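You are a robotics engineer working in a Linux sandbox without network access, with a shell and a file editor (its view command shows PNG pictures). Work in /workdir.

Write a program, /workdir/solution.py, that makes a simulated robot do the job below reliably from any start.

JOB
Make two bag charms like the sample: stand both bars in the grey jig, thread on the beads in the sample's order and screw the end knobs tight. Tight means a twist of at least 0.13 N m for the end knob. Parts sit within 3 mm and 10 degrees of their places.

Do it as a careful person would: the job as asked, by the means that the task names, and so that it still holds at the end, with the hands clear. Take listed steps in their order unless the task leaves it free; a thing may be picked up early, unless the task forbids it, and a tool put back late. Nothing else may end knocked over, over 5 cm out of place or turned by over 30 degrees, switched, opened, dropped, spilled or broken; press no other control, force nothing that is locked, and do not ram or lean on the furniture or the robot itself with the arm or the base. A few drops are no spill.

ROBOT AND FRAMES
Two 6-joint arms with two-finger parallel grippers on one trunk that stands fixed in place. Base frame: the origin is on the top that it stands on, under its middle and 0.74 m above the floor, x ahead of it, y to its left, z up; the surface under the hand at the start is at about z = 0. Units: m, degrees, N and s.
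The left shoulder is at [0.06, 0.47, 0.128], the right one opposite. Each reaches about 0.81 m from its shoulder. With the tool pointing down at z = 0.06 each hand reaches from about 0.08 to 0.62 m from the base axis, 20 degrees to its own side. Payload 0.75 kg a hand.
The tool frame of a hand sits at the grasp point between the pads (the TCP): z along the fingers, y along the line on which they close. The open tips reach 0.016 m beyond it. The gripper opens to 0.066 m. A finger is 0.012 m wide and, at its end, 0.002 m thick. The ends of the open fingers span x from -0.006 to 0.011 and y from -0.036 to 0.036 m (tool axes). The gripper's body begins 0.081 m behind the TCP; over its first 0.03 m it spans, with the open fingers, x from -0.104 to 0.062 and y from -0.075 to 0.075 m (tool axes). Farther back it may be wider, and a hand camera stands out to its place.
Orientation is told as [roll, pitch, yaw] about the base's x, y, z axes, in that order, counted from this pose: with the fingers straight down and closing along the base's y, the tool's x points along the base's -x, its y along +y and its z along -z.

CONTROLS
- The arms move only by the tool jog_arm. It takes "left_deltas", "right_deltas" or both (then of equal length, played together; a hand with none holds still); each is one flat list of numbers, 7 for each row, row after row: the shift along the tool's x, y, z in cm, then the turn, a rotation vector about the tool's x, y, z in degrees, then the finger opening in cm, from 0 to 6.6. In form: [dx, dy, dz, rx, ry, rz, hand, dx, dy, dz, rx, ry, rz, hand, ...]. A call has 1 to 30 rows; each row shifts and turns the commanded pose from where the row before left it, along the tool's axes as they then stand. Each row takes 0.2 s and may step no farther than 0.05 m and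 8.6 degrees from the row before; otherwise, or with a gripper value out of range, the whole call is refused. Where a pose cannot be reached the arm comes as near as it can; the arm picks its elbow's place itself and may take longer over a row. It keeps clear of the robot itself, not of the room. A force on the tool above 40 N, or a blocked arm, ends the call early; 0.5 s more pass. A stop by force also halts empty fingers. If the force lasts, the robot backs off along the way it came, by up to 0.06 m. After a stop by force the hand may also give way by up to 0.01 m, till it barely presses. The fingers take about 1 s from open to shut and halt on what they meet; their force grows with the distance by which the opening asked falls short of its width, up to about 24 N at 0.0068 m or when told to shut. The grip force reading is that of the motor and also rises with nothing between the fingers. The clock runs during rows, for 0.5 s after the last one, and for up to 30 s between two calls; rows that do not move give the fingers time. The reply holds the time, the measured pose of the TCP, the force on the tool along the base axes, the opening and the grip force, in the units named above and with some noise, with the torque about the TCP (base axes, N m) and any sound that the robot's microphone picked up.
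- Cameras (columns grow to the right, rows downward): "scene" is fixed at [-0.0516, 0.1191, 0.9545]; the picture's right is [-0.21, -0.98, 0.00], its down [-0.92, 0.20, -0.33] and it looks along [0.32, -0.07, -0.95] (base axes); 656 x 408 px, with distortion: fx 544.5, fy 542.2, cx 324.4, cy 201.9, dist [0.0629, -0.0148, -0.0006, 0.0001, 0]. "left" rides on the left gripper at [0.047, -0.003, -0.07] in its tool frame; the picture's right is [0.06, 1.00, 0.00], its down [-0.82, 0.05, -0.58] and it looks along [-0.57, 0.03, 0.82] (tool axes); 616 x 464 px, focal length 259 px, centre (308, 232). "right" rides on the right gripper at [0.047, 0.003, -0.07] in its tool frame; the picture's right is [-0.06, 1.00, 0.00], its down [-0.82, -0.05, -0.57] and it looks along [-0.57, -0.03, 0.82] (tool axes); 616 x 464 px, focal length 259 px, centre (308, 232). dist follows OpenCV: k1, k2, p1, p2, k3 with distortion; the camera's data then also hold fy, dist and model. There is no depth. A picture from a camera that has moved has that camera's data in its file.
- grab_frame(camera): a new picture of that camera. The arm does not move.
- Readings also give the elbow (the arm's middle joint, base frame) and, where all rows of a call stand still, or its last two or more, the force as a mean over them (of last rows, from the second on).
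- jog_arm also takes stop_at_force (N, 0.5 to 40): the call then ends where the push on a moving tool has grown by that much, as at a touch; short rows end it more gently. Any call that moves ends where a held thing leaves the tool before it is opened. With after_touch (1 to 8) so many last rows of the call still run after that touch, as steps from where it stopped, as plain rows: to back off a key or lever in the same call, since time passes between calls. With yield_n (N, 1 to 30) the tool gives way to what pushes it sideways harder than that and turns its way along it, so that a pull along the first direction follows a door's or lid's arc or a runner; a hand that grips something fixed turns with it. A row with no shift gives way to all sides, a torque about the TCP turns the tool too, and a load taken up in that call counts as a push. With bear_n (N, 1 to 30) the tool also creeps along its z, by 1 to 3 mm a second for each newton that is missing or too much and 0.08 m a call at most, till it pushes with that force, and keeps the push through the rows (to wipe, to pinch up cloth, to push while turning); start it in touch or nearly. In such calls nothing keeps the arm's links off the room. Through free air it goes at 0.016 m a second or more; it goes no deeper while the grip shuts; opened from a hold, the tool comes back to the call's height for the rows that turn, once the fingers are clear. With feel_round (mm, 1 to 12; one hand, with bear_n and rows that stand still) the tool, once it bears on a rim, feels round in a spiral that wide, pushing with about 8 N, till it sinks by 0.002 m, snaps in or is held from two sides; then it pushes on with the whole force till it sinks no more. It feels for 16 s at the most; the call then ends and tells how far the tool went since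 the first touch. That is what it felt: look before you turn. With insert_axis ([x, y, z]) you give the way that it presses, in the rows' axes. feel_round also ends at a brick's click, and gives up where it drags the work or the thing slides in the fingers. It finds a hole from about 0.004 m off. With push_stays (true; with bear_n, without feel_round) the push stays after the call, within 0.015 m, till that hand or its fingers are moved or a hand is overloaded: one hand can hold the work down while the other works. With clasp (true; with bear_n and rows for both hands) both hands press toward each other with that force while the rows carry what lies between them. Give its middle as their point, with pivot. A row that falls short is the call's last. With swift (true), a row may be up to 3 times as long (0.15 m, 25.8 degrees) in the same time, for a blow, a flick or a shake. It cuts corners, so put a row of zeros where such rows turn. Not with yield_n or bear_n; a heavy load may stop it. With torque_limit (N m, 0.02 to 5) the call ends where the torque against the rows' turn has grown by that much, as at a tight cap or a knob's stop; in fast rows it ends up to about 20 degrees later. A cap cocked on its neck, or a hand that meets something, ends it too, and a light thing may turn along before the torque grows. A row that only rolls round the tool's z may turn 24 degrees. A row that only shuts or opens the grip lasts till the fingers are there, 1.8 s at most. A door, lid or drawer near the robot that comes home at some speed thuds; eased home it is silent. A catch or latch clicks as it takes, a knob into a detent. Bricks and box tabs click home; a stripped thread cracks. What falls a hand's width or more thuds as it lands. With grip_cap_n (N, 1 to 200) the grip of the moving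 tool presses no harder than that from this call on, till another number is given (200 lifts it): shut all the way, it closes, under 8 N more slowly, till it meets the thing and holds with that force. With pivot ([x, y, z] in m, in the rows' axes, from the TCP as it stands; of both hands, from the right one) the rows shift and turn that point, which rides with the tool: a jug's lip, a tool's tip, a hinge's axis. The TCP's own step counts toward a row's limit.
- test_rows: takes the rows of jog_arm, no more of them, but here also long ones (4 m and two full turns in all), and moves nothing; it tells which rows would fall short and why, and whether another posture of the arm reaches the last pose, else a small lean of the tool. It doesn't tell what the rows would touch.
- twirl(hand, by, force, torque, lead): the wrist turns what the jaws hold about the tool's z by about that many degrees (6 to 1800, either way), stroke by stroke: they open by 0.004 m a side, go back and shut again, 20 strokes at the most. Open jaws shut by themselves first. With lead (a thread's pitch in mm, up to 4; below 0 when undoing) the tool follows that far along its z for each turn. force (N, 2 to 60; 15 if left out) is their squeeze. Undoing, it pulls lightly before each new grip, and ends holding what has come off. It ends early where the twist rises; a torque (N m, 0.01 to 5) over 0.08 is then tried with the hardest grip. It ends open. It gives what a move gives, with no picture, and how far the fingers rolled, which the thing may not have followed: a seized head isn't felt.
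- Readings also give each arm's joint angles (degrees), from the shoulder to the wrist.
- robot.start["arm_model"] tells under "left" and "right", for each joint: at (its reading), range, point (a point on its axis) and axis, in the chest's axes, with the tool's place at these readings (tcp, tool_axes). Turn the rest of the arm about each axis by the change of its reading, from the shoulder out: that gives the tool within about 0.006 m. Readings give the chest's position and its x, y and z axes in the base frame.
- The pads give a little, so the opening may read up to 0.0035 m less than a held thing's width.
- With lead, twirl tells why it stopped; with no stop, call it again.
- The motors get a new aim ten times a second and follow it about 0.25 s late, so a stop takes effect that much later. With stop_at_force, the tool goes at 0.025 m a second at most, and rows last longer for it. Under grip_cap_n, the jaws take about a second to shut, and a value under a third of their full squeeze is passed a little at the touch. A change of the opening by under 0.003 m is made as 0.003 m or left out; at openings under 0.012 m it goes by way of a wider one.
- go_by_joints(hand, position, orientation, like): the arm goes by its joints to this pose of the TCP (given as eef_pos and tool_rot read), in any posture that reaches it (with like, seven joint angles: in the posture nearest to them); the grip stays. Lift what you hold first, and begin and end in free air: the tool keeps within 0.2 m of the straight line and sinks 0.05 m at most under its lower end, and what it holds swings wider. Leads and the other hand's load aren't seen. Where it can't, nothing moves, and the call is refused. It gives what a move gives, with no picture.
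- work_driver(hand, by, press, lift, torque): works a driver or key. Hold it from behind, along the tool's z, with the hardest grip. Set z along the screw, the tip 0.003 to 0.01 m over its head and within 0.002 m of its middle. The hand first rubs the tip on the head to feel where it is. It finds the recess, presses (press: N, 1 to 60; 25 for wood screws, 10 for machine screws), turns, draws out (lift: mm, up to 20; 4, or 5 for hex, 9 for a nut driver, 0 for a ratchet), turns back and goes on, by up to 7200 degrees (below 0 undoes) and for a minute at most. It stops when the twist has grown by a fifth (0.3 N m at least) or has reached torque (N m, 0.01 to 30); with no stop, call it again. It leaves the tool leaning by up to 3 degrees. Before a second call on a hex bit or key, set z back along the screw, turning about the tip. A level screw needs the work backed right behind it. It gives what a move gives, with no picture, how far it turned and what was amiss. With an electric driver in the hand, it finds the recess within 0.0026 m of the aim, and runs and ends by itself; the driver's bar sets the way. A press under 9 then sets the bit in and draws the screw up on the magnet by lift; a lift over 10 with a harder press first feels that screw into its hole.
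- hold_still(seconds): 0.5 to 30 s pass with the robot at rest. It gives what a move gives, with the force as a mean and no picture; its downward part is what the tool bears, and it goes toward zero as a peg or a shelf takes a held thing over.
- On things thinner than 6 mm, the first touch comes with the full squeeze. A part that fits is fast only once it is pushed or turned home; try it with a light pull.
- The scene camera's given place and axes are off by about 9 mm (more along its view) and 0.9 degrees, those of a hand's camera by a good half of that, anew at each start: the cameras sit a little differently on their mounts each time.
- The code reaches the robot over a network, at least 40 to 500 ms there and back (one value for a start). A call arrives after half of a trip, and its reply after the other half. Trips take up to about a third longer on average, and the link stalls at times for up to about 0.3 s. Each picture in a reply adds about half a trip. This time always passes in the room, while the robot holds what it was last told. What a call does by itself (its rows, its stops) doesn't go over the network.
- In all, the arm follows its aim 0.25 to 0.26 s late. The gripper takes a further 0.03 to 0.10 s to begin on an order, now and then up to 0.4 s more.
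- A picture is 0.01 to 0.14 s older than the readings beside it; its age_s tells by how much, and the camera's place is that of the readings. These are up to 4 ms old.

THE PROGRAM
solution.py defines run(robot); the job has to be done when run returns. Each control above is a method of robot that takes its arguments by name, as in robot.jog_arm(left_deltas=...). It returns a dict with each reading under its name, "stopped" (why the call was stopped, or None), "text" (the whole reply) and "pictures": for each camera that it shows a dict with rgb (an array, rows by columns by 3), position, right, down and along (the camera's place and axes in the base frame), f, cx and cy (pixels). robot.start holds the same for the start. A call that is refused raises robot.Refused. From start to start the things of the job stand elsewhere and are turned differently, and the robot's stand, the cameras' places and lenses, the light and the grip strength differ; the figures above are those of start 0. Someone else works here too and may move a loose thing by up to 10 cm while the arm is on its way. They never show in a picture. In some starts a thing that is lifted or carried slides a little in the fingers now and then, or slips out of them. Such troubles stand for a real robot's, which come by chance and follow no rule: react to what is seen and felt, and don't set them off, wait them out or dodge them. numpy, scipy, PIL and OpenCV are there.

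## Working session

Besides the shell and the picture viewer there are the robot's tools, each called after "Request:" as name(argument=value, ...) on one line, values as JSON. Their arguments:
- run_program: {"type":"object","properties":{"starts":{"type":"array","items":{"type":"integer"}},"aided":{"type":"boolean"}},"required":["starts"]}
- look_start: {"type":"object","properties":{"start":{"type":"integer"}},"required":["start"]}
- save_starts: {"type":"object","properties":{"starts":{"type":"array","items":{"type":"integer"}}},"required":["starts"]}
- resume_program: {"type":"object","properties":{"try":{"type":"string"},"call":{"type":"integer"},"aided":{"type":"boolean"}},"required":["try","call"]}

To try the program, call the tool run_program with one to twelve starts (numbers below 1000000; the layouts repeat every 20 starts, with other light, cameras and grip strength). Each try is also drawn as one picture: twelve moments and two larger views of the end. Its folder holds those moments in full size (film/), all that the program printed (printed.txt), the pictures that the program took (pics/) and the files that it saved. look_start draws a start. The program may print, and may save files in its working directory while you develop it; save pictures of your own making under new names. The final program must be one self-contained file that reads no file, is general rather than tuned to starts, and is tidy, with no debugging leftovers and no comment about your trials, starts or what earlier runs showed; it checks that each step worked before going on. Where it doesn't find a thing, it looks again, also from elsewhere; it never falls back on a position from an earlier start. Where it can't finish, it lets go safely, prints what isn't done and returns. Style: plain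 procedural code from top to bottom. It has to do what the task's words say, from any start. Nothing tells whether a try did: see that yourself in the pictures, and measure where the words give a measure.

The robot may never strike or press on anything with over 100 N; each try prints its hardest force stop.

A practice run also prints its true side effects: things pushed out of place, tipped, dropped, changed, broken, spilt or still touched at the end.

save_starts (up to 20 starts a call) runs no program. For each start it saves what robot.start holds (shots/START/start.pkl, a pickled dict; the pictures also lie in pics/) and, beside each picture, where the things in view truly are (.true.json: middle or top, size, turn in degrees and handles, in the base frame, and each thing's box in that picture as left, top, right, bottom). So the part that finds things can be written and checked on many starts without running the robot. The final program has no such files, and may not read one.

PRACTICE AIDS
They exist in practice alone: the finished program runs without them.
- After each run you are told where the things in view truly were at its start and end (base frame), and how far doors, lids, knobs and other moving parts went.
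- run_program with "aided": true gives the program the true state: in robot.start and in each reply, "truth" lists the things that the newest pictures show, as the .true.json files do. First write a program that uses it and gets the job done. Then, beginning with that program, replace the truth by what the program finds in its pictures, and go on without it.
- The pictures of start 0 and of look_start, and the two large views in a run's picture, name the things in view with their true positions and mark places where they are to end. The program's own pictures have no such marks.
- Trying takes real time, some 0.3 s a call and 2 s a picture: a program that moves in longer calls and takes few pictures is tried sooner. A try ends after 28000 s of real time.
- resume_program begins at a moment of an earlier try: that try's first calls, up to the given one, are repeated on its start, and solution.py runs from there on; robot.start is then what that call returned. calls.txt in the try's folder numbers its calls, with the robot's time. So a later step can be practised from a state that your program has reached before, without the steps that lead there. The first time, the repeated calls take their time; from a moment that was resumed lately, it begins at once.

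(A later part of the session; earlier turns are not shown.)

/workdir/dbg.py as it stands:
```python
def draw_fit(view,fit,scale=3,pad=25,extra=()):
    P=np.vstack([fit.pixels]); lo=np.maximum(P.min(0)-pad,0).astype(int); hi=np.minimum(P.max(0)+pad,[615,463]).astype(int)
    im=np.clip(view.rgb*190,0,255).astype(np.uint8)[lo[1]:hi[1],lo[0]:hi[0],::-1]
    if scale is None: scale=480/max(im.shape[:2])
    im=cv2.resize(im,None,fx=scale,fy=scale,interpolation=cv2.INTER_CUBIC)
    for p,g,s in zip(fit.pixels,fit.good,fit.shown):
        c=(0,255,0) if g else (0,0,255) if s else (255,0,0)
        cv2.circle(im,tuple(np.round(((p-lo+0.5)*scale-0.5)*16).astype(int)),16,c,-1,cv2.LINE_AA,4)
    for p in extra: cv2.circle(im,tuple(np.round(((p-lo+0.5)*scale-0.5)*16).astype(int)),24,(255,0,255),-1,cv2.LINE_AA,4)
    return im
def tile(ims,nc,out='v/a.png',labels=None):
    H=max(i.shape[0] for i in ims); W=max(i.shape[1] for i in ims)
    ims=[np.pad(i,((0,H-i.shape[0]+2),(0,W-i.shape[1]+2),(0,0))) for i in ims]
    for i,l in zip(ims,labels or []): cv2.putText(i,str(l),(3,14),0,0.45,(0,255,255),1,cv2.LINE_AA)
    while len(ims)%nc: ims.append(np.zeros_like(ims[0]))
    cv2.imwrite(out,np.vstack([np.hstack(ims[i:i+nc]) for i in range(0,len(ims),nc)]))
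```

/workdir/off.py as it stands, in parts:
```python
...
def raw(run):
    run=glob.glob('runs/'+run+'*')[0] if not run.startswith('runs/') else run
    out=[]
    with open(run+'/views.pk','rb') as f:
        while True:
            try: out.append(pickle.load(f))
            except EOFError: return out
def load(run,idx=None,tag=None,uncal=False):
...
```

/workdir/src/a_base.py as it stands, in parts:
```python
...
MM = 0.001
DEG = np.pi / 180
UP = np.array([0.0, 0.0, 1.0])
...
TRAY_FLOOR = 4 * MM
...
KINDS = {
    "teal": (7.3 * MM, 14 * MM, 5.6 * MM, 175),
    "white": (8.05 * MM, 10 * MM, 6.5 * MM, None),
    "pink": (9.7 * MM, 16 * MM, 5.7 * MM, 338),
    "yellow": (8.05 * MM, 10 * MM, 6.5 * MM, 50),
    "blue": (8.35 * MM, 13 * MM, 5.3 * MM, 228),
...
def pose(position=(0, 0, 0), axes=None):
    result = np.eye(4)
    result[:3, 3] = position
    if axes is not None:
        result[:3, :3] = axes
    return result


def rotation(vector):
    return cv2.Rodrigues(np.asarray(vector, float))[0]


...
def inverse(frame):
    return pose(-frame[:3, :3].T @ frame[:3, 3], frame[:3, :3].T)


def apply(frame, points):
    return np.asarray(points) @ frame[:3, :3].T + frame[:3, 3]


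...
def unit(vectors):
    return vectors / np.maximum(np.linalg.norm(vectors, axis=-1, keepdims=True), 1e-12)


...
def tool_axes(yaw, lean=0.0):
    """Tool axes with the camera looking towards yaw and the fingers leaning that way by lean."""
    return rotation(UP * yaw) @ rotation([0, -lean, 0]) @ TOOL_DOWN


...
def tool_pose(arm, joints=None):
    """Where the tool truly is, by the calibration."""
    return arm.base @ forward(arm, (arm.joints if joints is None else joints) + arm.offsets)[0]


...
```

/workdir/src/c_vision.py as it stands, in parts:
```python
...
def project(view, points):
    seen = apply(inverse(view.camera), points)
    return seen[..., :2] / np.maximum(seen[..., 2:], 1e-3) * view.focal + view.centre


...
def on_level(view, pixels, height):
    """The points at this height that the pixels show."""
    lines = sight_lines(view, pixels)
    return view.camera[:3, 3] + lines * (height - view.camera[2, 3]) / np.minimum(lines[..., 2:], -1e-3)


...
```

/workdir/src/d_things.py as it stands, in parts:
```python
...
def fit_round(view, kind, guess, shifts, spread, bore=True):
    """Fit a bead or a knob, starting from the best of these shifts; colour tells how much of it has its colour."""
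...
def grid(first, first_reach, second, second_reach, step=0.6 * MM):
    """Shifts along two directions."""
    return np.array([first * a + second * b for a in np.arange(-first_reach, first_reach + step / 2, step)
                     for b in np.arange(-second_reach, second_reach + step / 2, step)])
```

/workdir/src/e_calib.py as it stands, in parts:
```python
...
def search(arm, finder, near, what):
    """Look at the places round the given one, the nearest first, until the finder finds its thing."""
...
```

```bash
cd /workdir && cat > t39.py <<'EOF'
from off import *
import re
allE=[]
for run in sys.argv[1:]:
    R=raw(run)
    log=open(glob.glob('runs/'+run+'*')[0]+'/printed.txt').read()
    E=[]
    for m in re.finditer(r'v(\d+)\]   AIM (\[.*?\]) yaw (-?\d+)',log):
        k=int(m.group(1)); aim=np.array(json.loads(m.group(2))); yaw=float(m.group(3))*DEG
        r=R[k]; T=r['truth']
        if not T: continue
        arm=SimpleNamespace(**r['arm']); tool=tool_pose(arm)[:3,3]
        b=min([t for t in T if 'bead' in t['name'].split() or 'knob' in t['name']],key=lambda t:np.linalg.norm(np.array(t['centre'])-tool))
        bar=min([t for t in T if t['name']=='charm bar'],key=lambda t:np.linalg.norm(np.array(t['centre'])[:2]-tool[:2]))
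        e=rotation(UP*-yaw)@(np.array(b['centre'])-bar['centre']-[0,0,0.049]-aim)/MM
        tip=re.search(r'v%d\]   tip ([\d.]+) \[(.*?)\]'%k,log); ts=rotation(UP*-yaw)@np.array(tip.group(2).split(),float)
        h=re.search(r'v%d\]   held( SLID)? ([\d.]+) c[\d.]+ s[\d.]+ w [\d.]+ \[(.*?)\] \[(.*?)\]'%k,log)
        hh=np.array(h.group(3).split(),float); d=np.array(h.group(4).split(),float)
        miss='MISSED' if re.search(r'v%d\] MISSED'%k,log) else ''
        if miss or np.hypot(*e[:2])>1.5 or os.environ.get('ALL') if (os:=__import__('os')) else 0:
            print(' ',k,arm.name[0],b['name'][:6],'err',e.round(1),'tip',tip.group(1),ts[:2].round(1),'held',h.group(2),(hh+d[:3]*[-1,1,-1]).round(1),'tilt',b['tilt'],bar['tilt'],miss)
        E.append(np.r_[e,arm.name=='right'])
    E=np.array(E); 
    for s in (0,1):
        if len(E) and (E[:,3]==s).any(): print(run,'lr'[s],'n',(E[:,3]==s).sum(),'mean',E[E[:,3]==s,:3].mean(0),'sd',E[E[:,3]==s,:3].std(0))
EOF
python t39.py 032_start1 032_start2 032_start4 032_start5 032_start6 032_start7
```

```text
  44 l teal b err [-1.2 -0.1  0.6] tip 0.73 [-0.5  0.5] held 0.77 [-0.2 -0.  16.6] tilt 1 0 MISSED
  79 l teal b err [ 2.3  0.4 -2.8] tip 0.76 [0.1 0.8] held 0.61 [ 0.6 -0.2 12.4] tilt 0 0 
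  110 r end kn err [-1.4 -0.3  1.1] tip 0.82 [-0.4 -0.8] held 0.82 [-2.1 -0.9 15.2] tilt 0 0 MISSED
  111 r end kn err [-1.7  0.1  0.5] tip 0.83 [-0.2 -0.7] held 0.88 [-2.2 -0.8 15. ] tilt 0 0 MISSED
  112 r end kn err [-1.8 -0.2  1. ] tip 0.82 [-0.4 -0.6] held 0.85 [-2.2 -0.8 14.9] tilt 0 0 
  117 r end kn err [-0.6  0.3  1.1] tip 0.39 [2.7 4.5] held 0.85 [-1.  -0.9 10.4] tilt 0 0 MISSED
  118 r end kn err [-0.5  0.4  0.6] tip 0.35 [2.8 4.8] held 0.80 [-1.  -0.9 10.3] tilt 0 0 MISSED
  119 r end kn err [-0.2  0.5  0.3] tip 0.36 [2.8 4.8] held 0.85 [-0.9 -0.9 10.3] tilt 0 0 MISSED
  120 r end kn err [-0.7 -0.   0.8] tip 0.35 [2.8 4.8] held 0.85 [-0.9 -0.9 10.3] tilt 0 0 MISSED
  121 r end kn err [-0.2  0.   0.2] tip 0.35 [2.8 4.8] held 0.88 [-0.9 -0.9 10.3] tilt 0 0 MISSED
  122 r end kn err [-0.4  0.2  0.9] tip 0.35 [2.8 4.8] held 0.82 [-1.  -0.9 10.3] tilt 0 0 MISSED
  123 r end kn err [-0.6  0.   0.2] tip 0.37 [2.9 4.6] held 0.80 [-0.9 -0.9 10.3] tilt 0 0 MISSED
  124 r end kn err [-0.2  0.1  0.3] tip 0.36 [2.9 4.6] held 0.82 [-0.9 -0.9 10.3] tilt 0 0 MISSED
032_start1 l n 11 mean [-0.08  0.09 -0.28] sd [0.93 0.28 0.99]
032_start1 r n 11 mean [-0.77  0.11  0.65] sd [0.57 0.23 0.34]
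032_start2 l n 2 mean [ 0.09 -0.36 -0.33] sd [0.52 0.   0.6 ]
032_start4 l n 7 mean [-0.16  0.36 -0.8 ] sd [0.63 0.31 0.95]
  44 l teal b err [-1.5 -0.9  1.1] tip 0.62 [0.2 0.2] held 0.70 [ 0.2  1.3 12.4] tilt 0 0 MISSED
  57 l pink b err [-2.4 -1.3  1.7] tip 0.62 [-0.2  0. ] held 0.79 [ 0.4  1.4 13.2] tilt 1 0 
  63 l yellow err [-3.7 -1.   0.6] tip 0.64 [-0.4  0.3] held 0.66 [-0.4  1.3 19.4] tilt 0 0 MISSED
  64 l yellow err [-2.9 -0.4  0.8] tip 0.64 [-0.4  0.3] held 0.70 [-0.7  1.4 19.8] tilt 0 0 MISSED
  65 l yellow err [-2.9 -0.2  0.9] tip 0.62 [-0.2  0.2] held 0.75 [-0.8  1.4 20.1] tilt 0 0 
  78 l blue b err [-1.6 -0.3  1.2] tip 0.66 [0. 0.] held 0.88 [-2.   1.5 15.2] tilt 1 0 
  94 l white  err [ 0.6 -0.4 -0.6] tip 0.70 [-0.1  0.4] held 0.64 [-1.5  1.2 13. ] tilt 0 0 MISSED
  95 l white  err [ 2.  -0.1 -2.8] tip 0.70 [0.1 0.4] held 0.59 [-0.8  0.6 11.7] tilt 1 0 
  101 l pink b err [-2.8 -0.5  3.1] tip 0.69 [-0.2  0.2] held 0.61 [-2.3  1.4 12. ] tilt 0 0 
  110 l yellow err [ 0.5 -0.3 -0.4] tip 0.71 [-0.3  0.5] held 0.66 [ 0.5  1.5 12.9] tilt 1 0 MISSED
032_start5 l n 15 mean [-1.13 -0.53  0.58] sd [1.57 0.34 1.28]
032_start5 r n 1 mean [-0.95  0.48  2.93] sd [0. 0. 0.]
  58 l pink b err [ 0.2 -0.2 -0.5] tip 0.70 [-0.7 -0.2] held 0.62 [ 0.1 -0.6 10.8] tilt 1 0 MISSED
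  71 l blue b err [-0.9  0.1  1.3] tip 0.39 [-0.1  0.2] held 0.75 [-0.4 -0.4 13.1] tilt 0 0 MISSED
  110 r end kn err [-1.5 -0.7  1.5] tip 0.79 [-0.1 -0.3] held 0.78 [-0.3 -0.7 10. ] tilt 0 0 
032_start6 l n 12 mean [-0.37 -0.3   0.19] sd [0.37 0.43 0.89]
032_start6 r n 2 mean [-1.05  0.03  2.89] sd [0.41 0.71 1.34]
  117 r end kn err [-2.  -0.7  2.7] tip 0.86 [-1.2 -0.3] held 0.85 [-2.2 -1.4 11.6] tilt 0 0 MISSED
  118 r end kn err [-1.5 -0.5  2.3] tip 0.88 [-0.9 -0.4] held 0.82 [-2.2 -1.4 11.6] tilt 0 0 MISSED
  119 r end kn err [-1.7 -0.2  3. ] tip 0.82 [-1.1 -0.5] held 0.82 [-2.2 -1.4 11.6] tilt 0 0 MISSED
  120 r end kn err [-1.3 -0.2  2.4] tip 0.87 [-1.1 -0.5] held 0.88 [-2.2 -1.4 11.6] tilt 1 0 MISSED
  121 r end kn err [-2.8 -0.6  1.4] tip 0.87 [-0.7 -0.4] held 0.85 [-2.2 -1.4 11.6] tilt 0 0 MISSED
  122 r end kn err [-1.8 -0.2  2.2] tip 0.84 [-0.7 -0.4] held 0.88 [-2.2 -1.4 11.5] tilt 0 0 MISSED
  123 r end kn err [-1.8 -0.4  2.2] tip 0.85 [-0.9 -0.4] held 0.88 [-2.2 -1.4 11.5] tilt 0 0 
032_start7 l n 10 mean [-0.1   0.25 -0.17] sd [0.65 0.36 0.87]
032_start7 r n 8 mean [-1.78 -0.41  2.09] sd [0.47 0.2  0.7 ]
```

```bash
cd /workdir && cat > t40.py <<'EOF'
from off import *
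import re,os
for run in sys.argv[1:]:
    V=load(run)
    log=open(glob.glob('runs/'+run+'*')[0]+'/printed.txt').read()
    E=[]
    for m in re.finditer(r'v(\d+)\]   AIM (\[.*?\]) yaw (-?\d+)',log):
        k=int(m.group(1)); aim=np.array(json.loads(m.group(2))); yaw=float(m.group(3))*DEG
        v=V[k]; T=v.truth; kind=v.arm.holding
        if not V[k-1].tag.endswith('pick_up'): continue
        g=V[k-2]
        tool=v.tool[:3,3]
        b=min([t for t in T if 'bead' in t['name'].split() or 'knob' in t['name']],key=lambda t:np.linalg.norm(np.array(t['centre'])-tool))
        bar=min([t for t in T if t['name']=='charm bar'],key=lambda t:np.linalg.norm(np.array(t['centre'])[:2]-tool[:2]))
        e=(np.array(b['centre'])-bar['centre']-[0,0,0.049]-aim)
        h=re.search(r'v%d\]   held( SLID)? ([\d.]+) c[\d.]+ s[\d.]+ w [\d.]+ \[(.*?)\] \[(.*?)\]'%k,log)
        lean=np.arcsin(np.cross(v.tool[:3,1],UP)@v.tool[:3,2])
        ax=tool_axes(0,lean).T
        used=np.array(h.group(3).split(),float)*MM+ax@np.array(h.group(4).split(),float)[:3]*MM
        true=used+v.tool[:3,:3].T@e
        eye=v.arm.mount[:3,3]; s=unit(used-eye)
        # table based
        thing=min([t for t in g.job.loose if t.kind==kind],key=lambda t:np.linalg.norm(t.pose[:3,3]-g.tool[:3,3]))
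        z=(0 if kind=='knob' else TRAY_FLOOR)+KINDS[kind][1]/2
        p=on_level(g,project(g,thing.pose[:3,3]),z)
        f=fit_round(g,kind,pose(p),grid(np.eye(3)[0],2*MM,np.eye(3)[1],2*MM),np.r_[3*MM,3*MM,0.01*MM,[0.01*DEG]*3])
        tb=apply(inverse(g.tool),f.pose[:3,3])
        f2=fit_round(g,kind,f.pose,grid(np.eye(3)[0],0,np.eye(3)[1],0),np.r_[5*MM,5*MM,5*MM,[0.01*DEG]*3])
        sz=apply(inverse(g.tool),f2.pose[:3,3])
        f3=fit_round(v,kind,v.tool@pose(used,ax),grid(np.eye(3)[0],0,np.eye(3)[1],0),np.r_[5*MM,5*MM,5*MM,[0.01*DEG]*3])
        ih=apply(inverse(v.tool),f3.pose[:3,3])
        perp=np.cross([0,1,0],s)
        row=[(true-used)@s,(true-tb)@s,(true-sz)@s,(true-ih)@s,(true-used)@perp,(true-tb)@perp]
        E.append(np.r_[np.array(row)/MM,kind=='knob'])
        if os.environ.get('ALL') or kind=='knob': print('  ',k,kind,'lean %.0f'%(lean/DEG),(np.array(row)/MM).round(1))
    E=np.array(E); L=E[E[:,-1]==0,:-1]
    print(run,'along: used, table, size-on-table, size-in-hand | perp used, table',L.mean(0),'sd',L.std(0))
EOF
python t40.py 032_start1 032_start4 032_start6 032_start7; ALL=1 python t40.py 032_start5
```

```text
   110 knob lean 24 [-1.8 -1.3 -1.1 -1.6 -0.2 -1.4]
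   117 knob lean -0 [-1.3  0.5 -1.9 -1.1 -0.1 -0.3]
032_start1 along: used, table, size-on-table, size-in-hand | perp used, table [ 0.27  2.05  0.78 -0.64  0.27 -0.09] sd [1.35 1.03 1.02 0.95 0.28 0.81]
032_start4 along: used, table, size-on-table, size-in-hand | perp used, table [0.55 0.42 1.13 0.06 0.52 0.06] sd [1.14 1.02 1.85 1.62 0.28 0.52]
   110 knob lean -0 [-2.  -1.5 -2.2 -2.2  0.5  0.1]
   118 knob lean -24 [-4.3 -0.8 -3.1 -5.1  0.3  1. ]
032_start6 along: used, table, size-on-table, size-in-hand | perp used, table [-0.16 -1.22 -1.91 -0.69  0.32 -0.73] sd [0.88 2.61 2.9  1.5  0.28 1.25]
   112 knob lean 0 [-1.1  0.2 -1.2 -2.   0.8  0.5]
   117 knob lean 0 [-3.3 -1.7 -3.3 -3.5  0.3  0.1]
032_start7 along: used, table, size-on-table, size-in-hand | perp used, table [ 0.11  0.41  0.28 -0.44  0.18 -0.38] sd [1.   0.69 1.39 0.75 0.41 0.74]
   44 teal lean 10 [-1.9 -2.4 -4.  -1.2  0.4 -0.2]
   51 white lean 10 [-1.  -1.2  1.  -1.   0.4  0.5]
   57 pink lean 10 [-3.  -2.3 -0.5 -3.5  0.6  1. ]
   63 yellow lean 23 [-3.4 -2.  -2.2 -5.3  1.7  1.4]
   78 blue lean 10 [-2.  -0.6 -3.3 -2.9  0.4  0.3]
   88 teal lean 0 [-1.  -0.7  1.8 -2.8  0.1  0.9]
   94 white lean -0 [ 0.8  0.   1.2  0.2 -0.1 -0.7]
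   101 pink lean -0 [-4.1 -1.  -0.  -4.8  0.6  0. ]
   110 yellow lean 1 [ 0.6  0.3  1.7 -1.5 -0.2 -0.5]
   121 blue lean 1 [-1.1 -0.  -0.9 -3.  -0.1 -0.5]
   128 knob lean -13 [-3.1 -0.9 -2.  -2.7 -0.1  0.3]
032_start5 along: used, table, size-on-table, size-in-hand | perp used, table [-1.61 -0.99 -0.54 -2.57  0.38  0.21] sd [1.51 0.93 1.96 1.64 0.53 0.67]
```

```bash
cd /workdir && grep "v119\]\|v12[0-3]\]" runs/032_start7/printed.txt | grep " on \|over\|MISS" | cut -c1-110 | head -34;  grep "v94\]\|v110\]" runs/032_start5/printed.txt | grep " on \|over\|MISS" | cut -c1-110; grep "v58\]\|v71\]" runs/032_start6/printed.txt | grep " on \|over\|MISS" | cut -c1-110
```

```text
[565 648s v119]  over miss out/side/up [0.12 0.88 0.52] rot [-0.2  0.2  0. ] Fz 2.2 w 14.1
[566 649s v119]  on -1 miss out/side/up [0.38 0.71 0.53] rot [-0.2 -0.1 -0. ] Fz 2.4 w 14.1
[567 650s v119]  on 2 miss out/side/up [-0.11 -0.23  0.88] rot [ 0.1 -0.  -0.1] Fz -4.0 w 14.1
[568 651s v119]  on 5 miss out/side/up [-1.09 -0.26  1.7 ] rot [ 0.1 -0.4 -0. ] Fz 7.6 w 14.1
[569 652s v119]  on 8 miss out/side/up [ 0.72 -0.26  5.17] rot [-0.  -0.2  0. ] Fz -4.2 w 14.1
[569 652s v119] MISSED
[574 656s v120]  over miss out/side/up [-0.88  0.34  0.26] rot [-0.   0.4 -0.2] Fz -2.8 w 14.1
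[575 657s v120]  on -1 miss out/side/up [ 0.75 -0.03  0.26] rot [-0.  -0.  -0.1] Fz 3.3 w 14.1
[576 658s v120]  on 2 miss out/side/up [ 0.99 -0.09 -0.63] rot [-0.  -0.1  0. ] Fz 3.3 w 14.1
[577 658s v120]  on 5 miss out/side/up [0.03 0.2  1.78] rot [-0.  -0.4 -0. ] Fz -1.3 w 14.1
[578 659s v120]  on 8 miss out/side/up [0.96 0.1  4.99] rot [ 0.1 -0.3 -0. ] Fz 6.5 w 14.1
[578 659s v120] MISSED
[584 664s v121]  over miss out/side/up [-0.08  0.64  0.27] rot [-0.  -0.2 -0. ] Fz 2.4 w 14.1
[585 665s v121]  on -1 miss out/side/up [-0.43 -0.07  2.18] rot [-0.  -0.3 -0.4] Fz 3.5 w 14.1
[586 666s v121]  on 2 miss out/side/up [-0.12 -0.11  3.07] rot [-0.  -0.  -0.1] Fz 3.3 w 14.1
[587 667s v121]  on 5 miss out/side/up [ 1.69 -0.84  2.4 ] rot [ 0.2 -0.4  0.2] Fz 8.3 w 14.1
[588 668s v121]  on 8 miss out/side/up [0.65 0.26 5.78] rot [-0.1 -0.7 -0.1] Fz 9.5 w 14.1
[588 668s v121] MISSED
[593 672s v122]  over miss out/side/up [ 0.57 -0.81  0.13] rot [0.2 0.2 0.1] Fz 2.8 w 14.1
[594 672s v122]  on -1 miss out/side/up [ 0.24 -0.18  0.8 ] rot [-0.1 -0.   0. ] Fz 2.3 w 14.1
[595 673s v122]  on 2 miss out/side/up [-0.17  0.43  0.21] rot [-0.1 -0.2 -0. ] Fz 1.3 w 14.1
[596 674s v122]  on 5 miss out/side/up [-0.03 -0.16  1.72] rot [ 0.1 -0.  -0. ] Fz 1.3 w 14.1
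[597 675s v122]  on 8 miss out/side/up [ 1.3  -0.17  4.83] rot [ 0.1 -0.4 -0. ] Fz 5.0 w 14.1
[597 675s v122] MISSED
[603 680s v123]  over miss out/side/up [-0.02  0.89 -0.09] rot [-0.2 -0.1  0.1] Fz 2.0 w 14.1
[604 681s v123]  on -1 miss out/side/up [-0.78 -1.04 -0.51] rot [0.4 0.  0. ] Fz 4.5 w 14.1
[605 682s v123]  on 2 miss out/side/up [-0.35  0.69  0.62] rot [-0.1 -0.   0. ] Fz -2.3 w 14.1
[606 682s v123]  on 5 miss out/side/up [0.19 0.09 2.63] rot [-0.1 -0.1  0.1] Fz 4.3 w 14.1
[607 683s v123]  on 8 miss out/side/up [ 0.66 -0.13  2.23] rot [-0.1 -0.2  0.1] Fz 5.2 w 14.1
[356 366s v94]  over miss out/side/up [ 0.77 -0.    1.94] rot [-0.  -0.3 -0.1] Fz 2.9 w 15.0
[357 366s v94]  on -1 miss out/side/up [-0.75  0.49  0.12] rot [-0.   0.1 -0.1] Fz 2.9 w 15.0
[358 367s v94]  on 2 miss out/side/up [ 0.13  0.18 -1.17] rot [-0.  -0.3  0.3] Fz 3.9 w 15.0
[359 368s v94]  on 5 miss out/side/up [-1.03  0.03  1.62] rot [-0.   0.1 -0.1] Fz -4.5 w 15.0
[360 369s v94]  on 8 miss out/side/up [-0.25 -0.63  4.2 ] rot [ 0.3 -0.1  0.5] Fz 4.3 w 15.0
[360 369s v94] MISSED
[422 423s v110]  over miss out/side/up [-0.57  0.22  1.48] rot [-0.2 -0.2 -0. ] Fz 4.9 w 15.4
[423 424s v110]  on -1 miss out/side/up [-0.22 -0.17  2.27] rot [-0.2 -0.2 -0. ] Fz 3.9 w 15.4
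[424 425s v110]  on 2 miss out/side/up [-0.1  -2.55  2.51] rot [ 0.5 -0.1 -0. ] Fz 4.1 w 15.4
[425 426s v110]  on 5 miss out/side/up [ 1.76 -0.48  4.36] rot [-0.  -0.6  0.1] Fz 9.7 w 15.4
[425 426s v110] MISSED
[191 265s v58]  over miss out/side/up [ 0.08 -0.29  0.48] rot [0.1 0.2 0.2] Fz -3.6 w 17.6
[192 266s v58]  on -1 miss out/side/up [1.01 0.23 0.97] rot [-0.1 -0.1  0.3] Fz -0.2 w 17.6
[193 267s v58]  on 2 miss out/side/up [-0.53  1.75  2.18] rot [-0.5 -0.1 -0.1] Fz 6.5 w 17.6
[194 268s v58]  on 5 miss out/side/up [-0.46 -0.17  5.01] rot [-0.6  0.3 -0.1] Fz 8.7 w 17.6
[194 268s v58] MISSED
[253 339s v71]  over miss out/side/up [-0.5   0.17 -0.27] rot [-0.2  0.1 -0. ] Fz -5.2 w 15.1
[254 340s v71]  on -1 miss out/side/up [0.61 0.04 4.24] rot [-0.2 -0.2 -0. ] Fz 5.6 w 15.1
[254 340s v71] MISSED
```

```bash
cd /workdir && cat > ev.py <<'EOF'
# events: things that jump while no hand is near; in-hand slides
from off import *
for run in sys.argv[1:]:
    R=raw(run); known=[]; out=[]
    for k,r in enumerate(R):
        T=r['truth'] or []
        for t in T:
            c=np.array(t['centre']); n=t['name']
            if c[2]>0.03 and 'sample' not in n and 'bar' not in n: continue
            if not any(w in n for w in ('bead','knob','jig','holder','sample','bar')): continue
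            if n=='charm bar' and abs(c[2]-0.055)>0.001: continue
            same=[q for q in known if q[0]==n]
            if not any(np.linalg.norm(q[1][:2]-c[:2])<0.004 for q in same):
                lim=2 if ('bead' in n.split() and n.split()[0] not in('red','purple')) or n in('end knob','charm bar') else 1
                if len(same)>=lim and 'jig' not in [] and not (n=='charm bar' and r['call']>40 and False): out.append('v%d c%d %s %s t%s'%(k,r['call'],n,t['centre'],t['tilt']))
                known.append((n,c))
    print(run,out)
EOF
python ev.py 015_start0 015_start3 032_start1 032_start2 032_start4 032_start5 032_start6 032_start7; grep "v8[2-9]\]\|v9[0-5]\]" runs/032_start4/printed.txt | cut -c1-150 | tail -12
```

```text
015_start0 ['v54 c170 pink bead [0.363, 0.131, 0.012] t0']
015_start3 []
032_start1 []
032_start2 []
032_start4 ['v35 c95 bar holder [0.345, -0.224, 0.011] t0']
032_start5 ['v35 c94 bar holder [0.258, -0.155, 0.011] t0']
032_start6 ['v35 c99 bar holder [0.161, -0.166, 0.011] t0']
032_start7 ['v35 c96 bar holder [0.225, -0.181, 0.011] t0']
[305 331s v82]   jig 0.98 n89 [-0.26  0.02  0.36  0.01  0.    0.04]
[305 331s v82] THREADED white 1.00
[305 331s v82]   chose cost 0.00 room 17 {'yaw': -80, 'lean': 0}
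[331 350s v95] end [(np.True_, 5, False), (np.True_, 2, False)]
```

```bash
cd /workdir && ls && cat build.sh && wc -l src/* && cat src/a_base.py src/b_motion.py src/b_motion2.py
```

```text
build.sh
crop.py
dbg.py
dev
ev.py
exp1.py
exp2.py
exp3.py
exp4.py
exp5.py
exp6.py
lib0.py
lib1.py
mk.py
mont.py
off.py
pics
plot.py
pnp0.py
runs
shots
solution.py
solution_015.py
src
src_bak1
src_bak2
start0
sub.py
t1.py
t2.py
t20.py
t21.py
t22.py
t23.py
t24.py
t25.py
t26.py
t27.py
t28.py
t29.py
t3.py
t30.py
t31.py
t32.py
t33.py
t34.py
t35.py
t36.py
t37.py
t38.py
t39.py
t4.py
t40.py
t5.py
t6.py
t7.py
t8.py
t9.py
v
vis0.py
#!/bin/bash
# build.sh final | build.sh [dev files...]
if [ "$1" = final ]; then cat src/[a-y]_*.py | grep -v '# dev$' > solution.py
else cat src/[a-y]_*.py dev/hooks.py "$@" > solution.py; fi
python -c "import ast;ast.parse(open('solution.py').read())"
  229 src/a_base.py
   87 src/b_motion.py
  111 src/b_motion2.py
  190 src/c_vision.py
  247 src/d_things.py
  115 src/e_calib.py
  565 src/g_job.py
 1544 total
"""Make two bag charms like the sample.

The right hand stands the bars in the jig and screws on the knobs; the left hand threads the beads.
Both arms are first calibrated by looking at the jig, and every thing is measured with the hand's
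own camera just before it is taken or put in place. Poses are 4 x 4 matrices, in metres and radians.
"""
from types import SimpleNamespace

import cv2
import numpy as np
from scipy.optimize import least_squares
from scipy.spatial.transform import Rotation

MM = 0.001
DEG = np.pi / 180
UP = np.array([0.0, 0.0, 1.0])
TOOL_DOWN = np.diag([-1.0, 1.0, -1.0])
JOINTS = [0, 1, 3, 4, 5, 6]
OPEN = 66 * MM
FINGERTIP = 16 * MM
WRIST = 200 * MM
ROW_LIMITS = np.array([49 * MM, 8.4 * DEG])
FRICTION_BAND = np.radians([0.15, 0.75, 0.35, 0.15, 0.25, 0.2])

BEADS_ON_A_BAR = 5
SKY = 0.185
WORK_MIDDLE = np.array([0.25, -0.04, 0.0])

JIG_SIZE = np.array([140, 60, 24]) * MM
SLOT_SIZE = np.array([14.9, 4.8]) * MM
SLOT_PLACES = (-35 * MM, 35 * MM)
HOLDER_SIZE = np.array([100, 45, 22]) * MM
HOLDER_PLACES = (-25 * MM, 25 * MM)
SAMPLE_SIZE = np.array([60, 90, 26]) * MM
PLATE_SIZE = np.array([6, 70, 150]) * MM
PLATE_PLACE = 24 * MM
SAMPLE_STACK = np.array([-6, 0, 24]) * MM
TRAY_FLOOR = 4 * MM

# A bar's frame lies in the middle of its collar's underside, with x along the tab's width.
TAB_SIZE = np.array([14, 4, 16]) * MM
COLLAR_RADIUS, COLLAR_HEIGHT = 7 * MM, 9 * MM
SHAFT_RADIUS, BAR_HEIGHT = 2 * MM, 82 * MM
BAR_GRIP = 41 * MM

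# Each kind of round thing: its radius, its height, the radius of its flat ends and its hue.
KINDS = {
    "teal": (7.3 * MM, 14 * MM, 5.6 * MM, 175),
    "white": (8.05 * MM, 10 * MM, 6.5 * MM, None),
    "pink": (9.7 * MM, 16 * MM, 5.7 * MM, 338),
    "yellow": (8.05 * MM, 10 * MM, 6.5 * MM, 50),
    "blue": (8.35 * MM, 13 * MM, 5.3 * MM, 228),
    "red": (9.7 * MM, 16 * MM, 5.7 * MM, 1),
    "purple": (7.3 * MM, 14 * MM, 5.6 * MM, 272),
    "knob": (7.55 * MM, 16 * MM, 7.55 * MM, 37),
}
BEADS = [kind for kind in KINDS if kind != "knob"]
BORE_RADIUS, COUNTERSINK = 2.5 * MM, 1.3 * MM
KNOB_PROFILE = np.array([[6.6, -8], [7.6, -7], [7.6, 2], [6.9, 4.4], [4.3, 6.7], [0, 8]]) * MM
THREAD_START, THREAD_PITCH, THREAD_TURNS = 5.7 * MM, 0.7 * MM, 6
TIGHT = 0.13


class Unfinished(Exception):
    """A step that cannot be done."""


class Dropped(Exception):
    """A held thing has left the fingers."""


# ---------------------------------------------------------------- geometry

def pose(position=(0, 0, 0), axes=None):
    result = np.eye(4)
    result[:3, 3] = position
    if axes is not None:
        result[:3, :3] = axes
    return result


def rotation(vector):
    return cv2.Rodrigues(np.asarray(vector, float))[0]


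def rotation_vector(axes):
    return Rotation.from_matrix(axes).as_rotvec()


def nudge(six):
    """The pose of a small shift (first three numbers) and turn (last three)."""
    return pose(six[:3], rotation(six[3:]))


def difference(start, end):
    """The shift and turn that lead from one pose to another, in the axes of the first."""
    step = inverse(start) @ end
    return np.r_[step[:3, 3], rotation_vector(step[:3, :3])]


def inverse(frame):
    return pose(-frame[:3, :3].T @ frame[:3, 3], frame[:3, :3].T)


def apply(frame, points):
    return np.asarray(points) @ frame[:3, :3].T + frame[:3, 3]


def shifted(frame, shift):
    return pose(frame[:3, 3] + shift, frame[:3, :3])


def unit(vectors):
    return vectors / np.maximum(np.linalg.norm(vectors, axis=-1, keepdims=True), 1e-12)


def flat_pose(x, y, yaw, z=0.0):
    return pose([x, y, z], rotation(UP * yaw))


def level(frame, height):
    return flat_pose(frame[0, 3], frame[1, 3], heading(frame[:3, 0]), height)


def heading(vector):
    return np.arctan2(vector[1], vector[0])


def wrap(angle):
    return (angle + np.pi) % (2 * np.pi) - np.pi


def tool_axes(yaw, lean=0.0):
    """Tool axes with the camera looking towards yaw and the fingers leaning that way by lean."""
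    return rotation(UP * yaw) @ rotation([0, -lean, 0]) @ TOOL_DOWN


def true_axes(columns):
    u, _, v = np.linalg.svd(np.array(columns, float).T)
    return u @ v


# ---------------------------------------------------------------- arm model

def read_pose(reply, name):
    turn = Rotation.from_euler("xyz", reply[name + "_tool_rot"], degrees=True)
    return pose(reply[name + "_eef_pos"], turn.as_matrix() @ TOOL_DOWN)


def told_camera(picture):
    return pose(picture["position"], true_axes([picture[key] for key in ("right", "down", "along")]))


def make_arm(robot, name, room):
    start = robot.start
    model = start["arm_model"][name]
    chest = np.array(start["chest position"])
    arm = SimpleNamespace(robot=robot, name=name, side=1 if name == "left" else -1, whites=[])
    arm.room, arm.room_floor = room, SKY - 0.02
    arm.zero = np.radians(model["at"])[JOINTS]
    arm.limits = np.radians(model["range"])[JOINTS]
    arm.points = np.array(model["point"])[JOINTS] + chest
    arm.axes = unit(np.array(model["axis"])[JOINTS])
    arm.home = pose(model["tcp"] + chest, true_axes(model["tool_axes"]))
    arm.told_mount = inverse(read_pose(start, name)) @ told_camera(start["pictures"][name])
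    arm.mount = arm.told_mount
    arm.offsets = np.zeros(6)
    arm.base = np.eye(4)
    arm.lead = np.zeros(6)
    arm.grip, arm.holding = OPEN, None
    take_readings(arm, start)
    return arm


def forward(arm, joints):
    """The tool's pose and its Jacobian at these joint angles, by the robot's own model."""
    frame = np.eye(4)
    axes, points = [], []
    for axis, point, angle in zip(arm.axes, arm.points, joints - arm.zero):
        axes.append(frame[:3, :3] @ axis)
        points.append(apply(frame, point))
        turn = rotation(axis * angle)
        frame = frame @ pose(point - turn @ point, turn)
    tool = frame @ arm.home
    return tool, np.vstack([np.cross(axes, tool[:3, 3] - np.array(points)).T, np.transpose(axes)])


def solve_joints(arm, goal, joints):
    """Joint angles near the given ones at which the robot's own model reaches the goal, or None."""
    for _ in range(30):
        tool, jacobian = forward(arm, joints)
        miss = np.r_[goal[:3, 3] - tool[:3, 3], rotation_vector(goal[:3, :3] @ tool[:3, :3].T)]
        if np.abs(miss).max() < 1e-5:
            return joints
        step = np.linalg.solve(jacobian.T @ jacobian + 1e-6 * np.eye(6), jacobian.T @ miss)
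        joints = joints + step * min(1.0, 0.4 / np.abs(step).max())
    return None


def take_readings(arm, reply):
    coarse = np.radians(reply[arm.name + "_joint angles"])[JOINTS]
    fine = solve_joints(arm, read_pose(reply, arm.name), coarse)
    arm.joints = coarse if fine is None else fine
    arm.width = reply[arm.name + "_grip_width"]
    arm.force = np.array(reply.get(arm.name + "_mean force", reply[arm.name + "_force"]))


def tool_pose(arm, joints=None):
    """Where the tool truly is, by the calibration."""
    return arm.base @ forward(arm, (arm.joints if joints is None else joints) + arm.offsets)[0]


def solve_true(arm, goal, joints):
    found = solve_joints(arm, inverse(arm.base) @ goal, joints + arm.offsets)
    return None if found is None else found - arm.offsets


def joints_for(arm, goal):
    """The joint readings at which the tool truly has this pose, or None if it is out of easy reach."""
    wrist = apply(inverse(arm.base) @ goal, [0, 0, -WRIST]) - arm.points[1]
    if not 0.14 < np.linalg.norm(wrist) < 0.598:
        return None
    roll = arm.side * wrap(heading(goal[:3, 1]) - np.pi / 2 - heading(wrist))
    joints = solve_true(arm, goal, np.array([-arm.side * heading(wrist), 15 * DEG, 80 * DEG, 0, 75 * DEG, roll]))
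    if joints is None:
        return None
    joints[5] = wrap(joints[5])
    inside = np.all(joints > arm.limits[:, 0] + 4 * DEG) and np.all(joints < arm.limits[:, 1] - 4 * DEG)
    return joints if inside and joints[4] > 15 * DEG and abs(joints[3]) < 75 * DEG else None


# ---------------------------------------------------------------- moving

def control(arm, name, **arguments):
    reply = getattr(arm.robot, name)(**arguments)
    take_readings(arm, reply)
    if arm.holding and arm.width < (1.2 * MM if arm.holding == "bar" else 9 * MM):
        arm.holding, arm.lead = None, np.zeros(6)
        raise Dropped
    return reply


def send_rows(arm, steps, **options):
    rows = [np.r_[step[:3] * 100, step[3:] / DEG, arm.grip * 100] for step in steps]
    return control(arm, "jog_arm", **{arm.name + "_deltas": np.ravel(rows).tolist()}, **options)


def send_aims(arm, aims, last_lead, **options):
    """Take the commanded pose through these joint angles, and keep track of how far it leads the arm."""
    before, steps = arm.joints, []
    for start, end in zip([arm.joints + arm.lead] + aims, aims):
        for count in range(1, 100):
            frames = [forward(arm, joints)[0] for joints in np.linspace(start, end, count + 1)]
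            parts = np.array([difference(*pair) for pair in zip(frames, frames[1:])])
            if np.all(np.linalg.norm(parts.reshape(-1, 2, 3), axis=2) < ROW_LIMITS):
                break
        steps.extend(parts)
    for first in range(0, len(steps), 30):
        if send_rows(arm, steps[first:first + 30], **options)["stopped"]:
            arm.lead = np.zeros(6)
            return False
    dragged = (arm.joints - before) * np.sign(last_lead) > 0.3 * DEG
    left_over = np.clip(aims[-1] - arm.joints, -1.2 * FRICTION_BAND, 1.2 * FRICTION_BAND)
    arm.lead = np.where(dragged & (np.abs(last_lead) > 0.9 * FRICTION_BAND), last_lead, left_over)
    return True


def line_path(arm, start, goal, step):
    """Joint angles that carry the tool along a straight line, while it turns as the joints allow."""
    ends = [tool_pose(arm, start), tool_pose(arm, goal)]
    turning = [tool_pose(arm, start + (goal - start) * share) for share in np.linspace(0, 1, 5)]
    turn = max(np.linalg.norm(difference(*pair)[3:]) for pair in zip(turning, turning[1:])) * 4
    count = int(1.3 * max(np.linalg.norm(ends[1][:3, 3] - ends[0][:3, 3]) / step, turn / (7 * DEG))) + 1
    path = []
    for share in np.arange(1, count + 1) / count:
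        share -= 0.3 * np.sin(2 * np.pi * share) / (2 * np.pi)
        joints = start + (goal - start) * share
        frame = pose(ends[0][:3, 3] * (1 - share) + ends[1][:3, 3] * share, tool_pose(arm, joints)[:3, :3])
        straight = solve_true(arm, frame, joints)
        path.append(joints if straight is None else straight)
    return path


def move(arm, *goals, step=42 * MM, **options):
    """Move the tool through these poses. The command leads each joint by its friction band."""
    joints, lead, aims = arm.joints, arm.lead, []
    for goal in goals:
        target = joints_for(arm, goal)
        if target is None:
            raise Unfinished(f"the {arm.name} hand cannot reach {np.round(goal[:3, 3], 3)}")
        for point in line_path(arm, joints, target, step):
            change = point - joints
            lead = lead + (np.sign(change) * FRICTION_BAND - lead) * np.minimum(np.abs(change) / (0.1 * DEG), 1)
            joints = point
            aims.append(joints + lead)
    return send_aims(arm, aims, lead, **options)


def miss_of(arm, goal):
    return tool_pose(arm)[:3, 3] - goal[:3, 3]


def settle(arm, goal, tolerance, tries=4):
    for _ in range(tries):
        if np.linalg.norm(miss_of(arm, goal) * [1, 1, 0.5]) < tolerance or not move(arm, goal):
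            break


def relax(arm):
    """Take the strain off the joints, so that the arm does not creep."""
    send_aims(arm, [arm.joints], np.zeros(6))


def set_grip(arm, opening, **options):
    arm.grip, arm.holding = opening, None
    return send_rows(arm, [np.zeros(6)], **options)


# ---------------------------------------------------------------- keeping clear

def hand_boxes(opening, overhang=0.0):
    """Boxes in the tool's frame that hold the fingers, a thing that juts out of them, the body and the camera."""
    depths = np.array([0, 10, 22, 36, 52, 72, 97]) * MM
    boxes = []
    for near, far in zip(depths, depths[1:]):
        side = min(opening / 2 + 2 * MM + 0.48 * far, 75 * MM)
        boxes.append([[-6 * MM - 0.38 * far, -side, FINGERTIP - far], [9 * MM + 0.15 * far, side, FINGERTIP - near]])
    boxes.append([[-8 * MM, -8 * MM, 0], [8 * MM, 8 * MM, FINGERTIP + overhang]])
    boxes.append([[-0.104, -0.075, -0.2], [0.062, 0.075, -0.081]])
    boxes.append([[0.045, -0.023, -0.09], [0.066, 0.023, -0.058]])
    boxes.append([[0.03, -0.023, -0.102], [0.078, 0.023, -0.07]])
    return np.array(boxes)


def lowest_point(frame, boxes):
    return frame[2, 3] + np.minimum(boxes[:, 0] * frame[2, :3], boxes[:, 1] * frame[2, :3]).sum(axis=1).min()


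def clearance(frame, boxes, points):
    """How far the hand is from the nearest of these points; below zero, how deep it is in them."""
    near = points[np.linalg.norm(points - frame[:3, 3], axis=1) < 0.22]
    local = apply(inverse(frame), near)[:, None]
    outside = np.maximum(boxes[:, 0] - local, local - boxes[:, 1])
    gaps = np.linalg.norm(np.maximum(outside, 0), axis=2) + np.minimum(outside.max(axis=2), 0)
    return gaps.min(initial=0.1)


def obstacles(room, *left_out):
    return np.vstack([np.zeros((0, 3))] + [points for name, points in room.items() if name not in left_out])


def block_points(frame, size, middle=(0, 0)):
    """Points all over a block that stands on the table."""
    spans = [np.linspace(-side / 2, side / 2, int(side / 0.012) + 2) for side in size]
    points = np.stack(np.meshgrid(*spans), axis=-1).reshape(-1, 3) + [*middle, size[2] / 2 - frame[2, 3]]
    return apply(frame, points)


def post_points(place, radius, top):
    heights = np.arange(top, 0, -0.01)
    ring = radius * np.array([[np.cos(angle), np.sin(angle)] for angle in np.arange(6) * np.pi / 3])
    return np.array([[*(place[:2] + offset), height] for offset in ring for height in heights])


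def raised(arm, frame, height):
    """The pose at this height over the given one, or nearer to the shoulder where that is out of reach."""
    inward = unit((arm.points[1] - frame[:3, 3]) * [1, 1, 0])
    for pull in np.arange(0, 0.2, 0.015):
        higher = shifted(frame, UP * max(height - frame[2, 3], 0) + inward * pull)
        if joints_for(arm, higher) is not None:
            return higher
    return None


def travel(arm, goal, overhang=0.0):
    """Go up, across and down to the goal, as low as the things on the way allow."""
    boxes = hand_boxes(max(arm.grip, arm.width), overhang)
    points = obstacles(arm.room)
    start = tool_pose(arm)
    best = None
    for height in [max(start[2, 3], goal[2, 3]), 0.1, 0.135, 0.17, 0.205, 0.24, 0.28]:
        if height < max(start[2, 3], goal[2, 3]):
            continue
        stops = [raised(arm, start, height), raised(arm, goal, height)]
        if any(stop is None for stop in stops):
            continue
        way = [tool_pose(arm, joints) for joints in line_path(arm, *(joints_for(arm, stop) for stop in stops), 0.02)]
        room = min(min(clearance(frame, boxes, points), lowest_point(frame, boxes) - arm.room_floor) for frame in way)
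        if best is None or room > best[0]:
            best = room, stops
        if room > 15 * MM:
            break
    stops = [] if best is None else [stop for stop, end in zip(best[1], (start, goal))
                                     if np.linalg.norm(stop[:3, 3] - end[:3, 3]) > 5 * MM]
    if not move(arm, *stops, goal):
        raise Unfinished(f"the {arm.name} hand was stopped on its way")


def park(arm):
    travel(arm, pose([0.32, arm.side * 0.4, 0.29], tool_axes(0)))


def choose(arm, options, opening, *left_out):
    """The option whose poses are all in reach and that costs least, counting tight places and a stretched arm."""
    boxes, points = hand_boxes(opening), obstacles(arm.room, *left_out)
    best, least = None, np.inf
    for option in sorted(options, key=lambda option: option.cost):
        if option.cost > least:
            break
        room = min(min(clearance(frame, boxes, points), lowest_point(frame, boxes[-3:]) - 8 * MM)
                   for frame in option.poses)
        cost = option.cost + (max(0.0, 14 * MM - room) / (6 * MM)) ** 2
        if room > 0 and cost < least:
            joints = [joints_for(arm, frame) for frame in option.poses]
            if all(angles is not None for angles in joints):
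                cost += max(0.0, 32 * DEG - min(angles[2] for angles in joints)) / (15 * DEG)
                if cost < least:
                    best, least = option, cost
                    best.room = room  # dev
    if best is not None: say('  chose cost %.2f room %.0f' % (least, best.room / MM), {k: round(v / DEG) for k, v in vars(best).items() if k in ('yaw', 'lean')})  # dev
    return best


def yaws_from(arm, place, step=15 * DEG):
    """All headings for the hand over this place, each with its turn away from straight outward."""
    outward = heading(place - arm.points[1])
    return [(outward + turn, abs(turn)) for turn in np.arange(-165 * DEG, 166 * DEG, step)]
```

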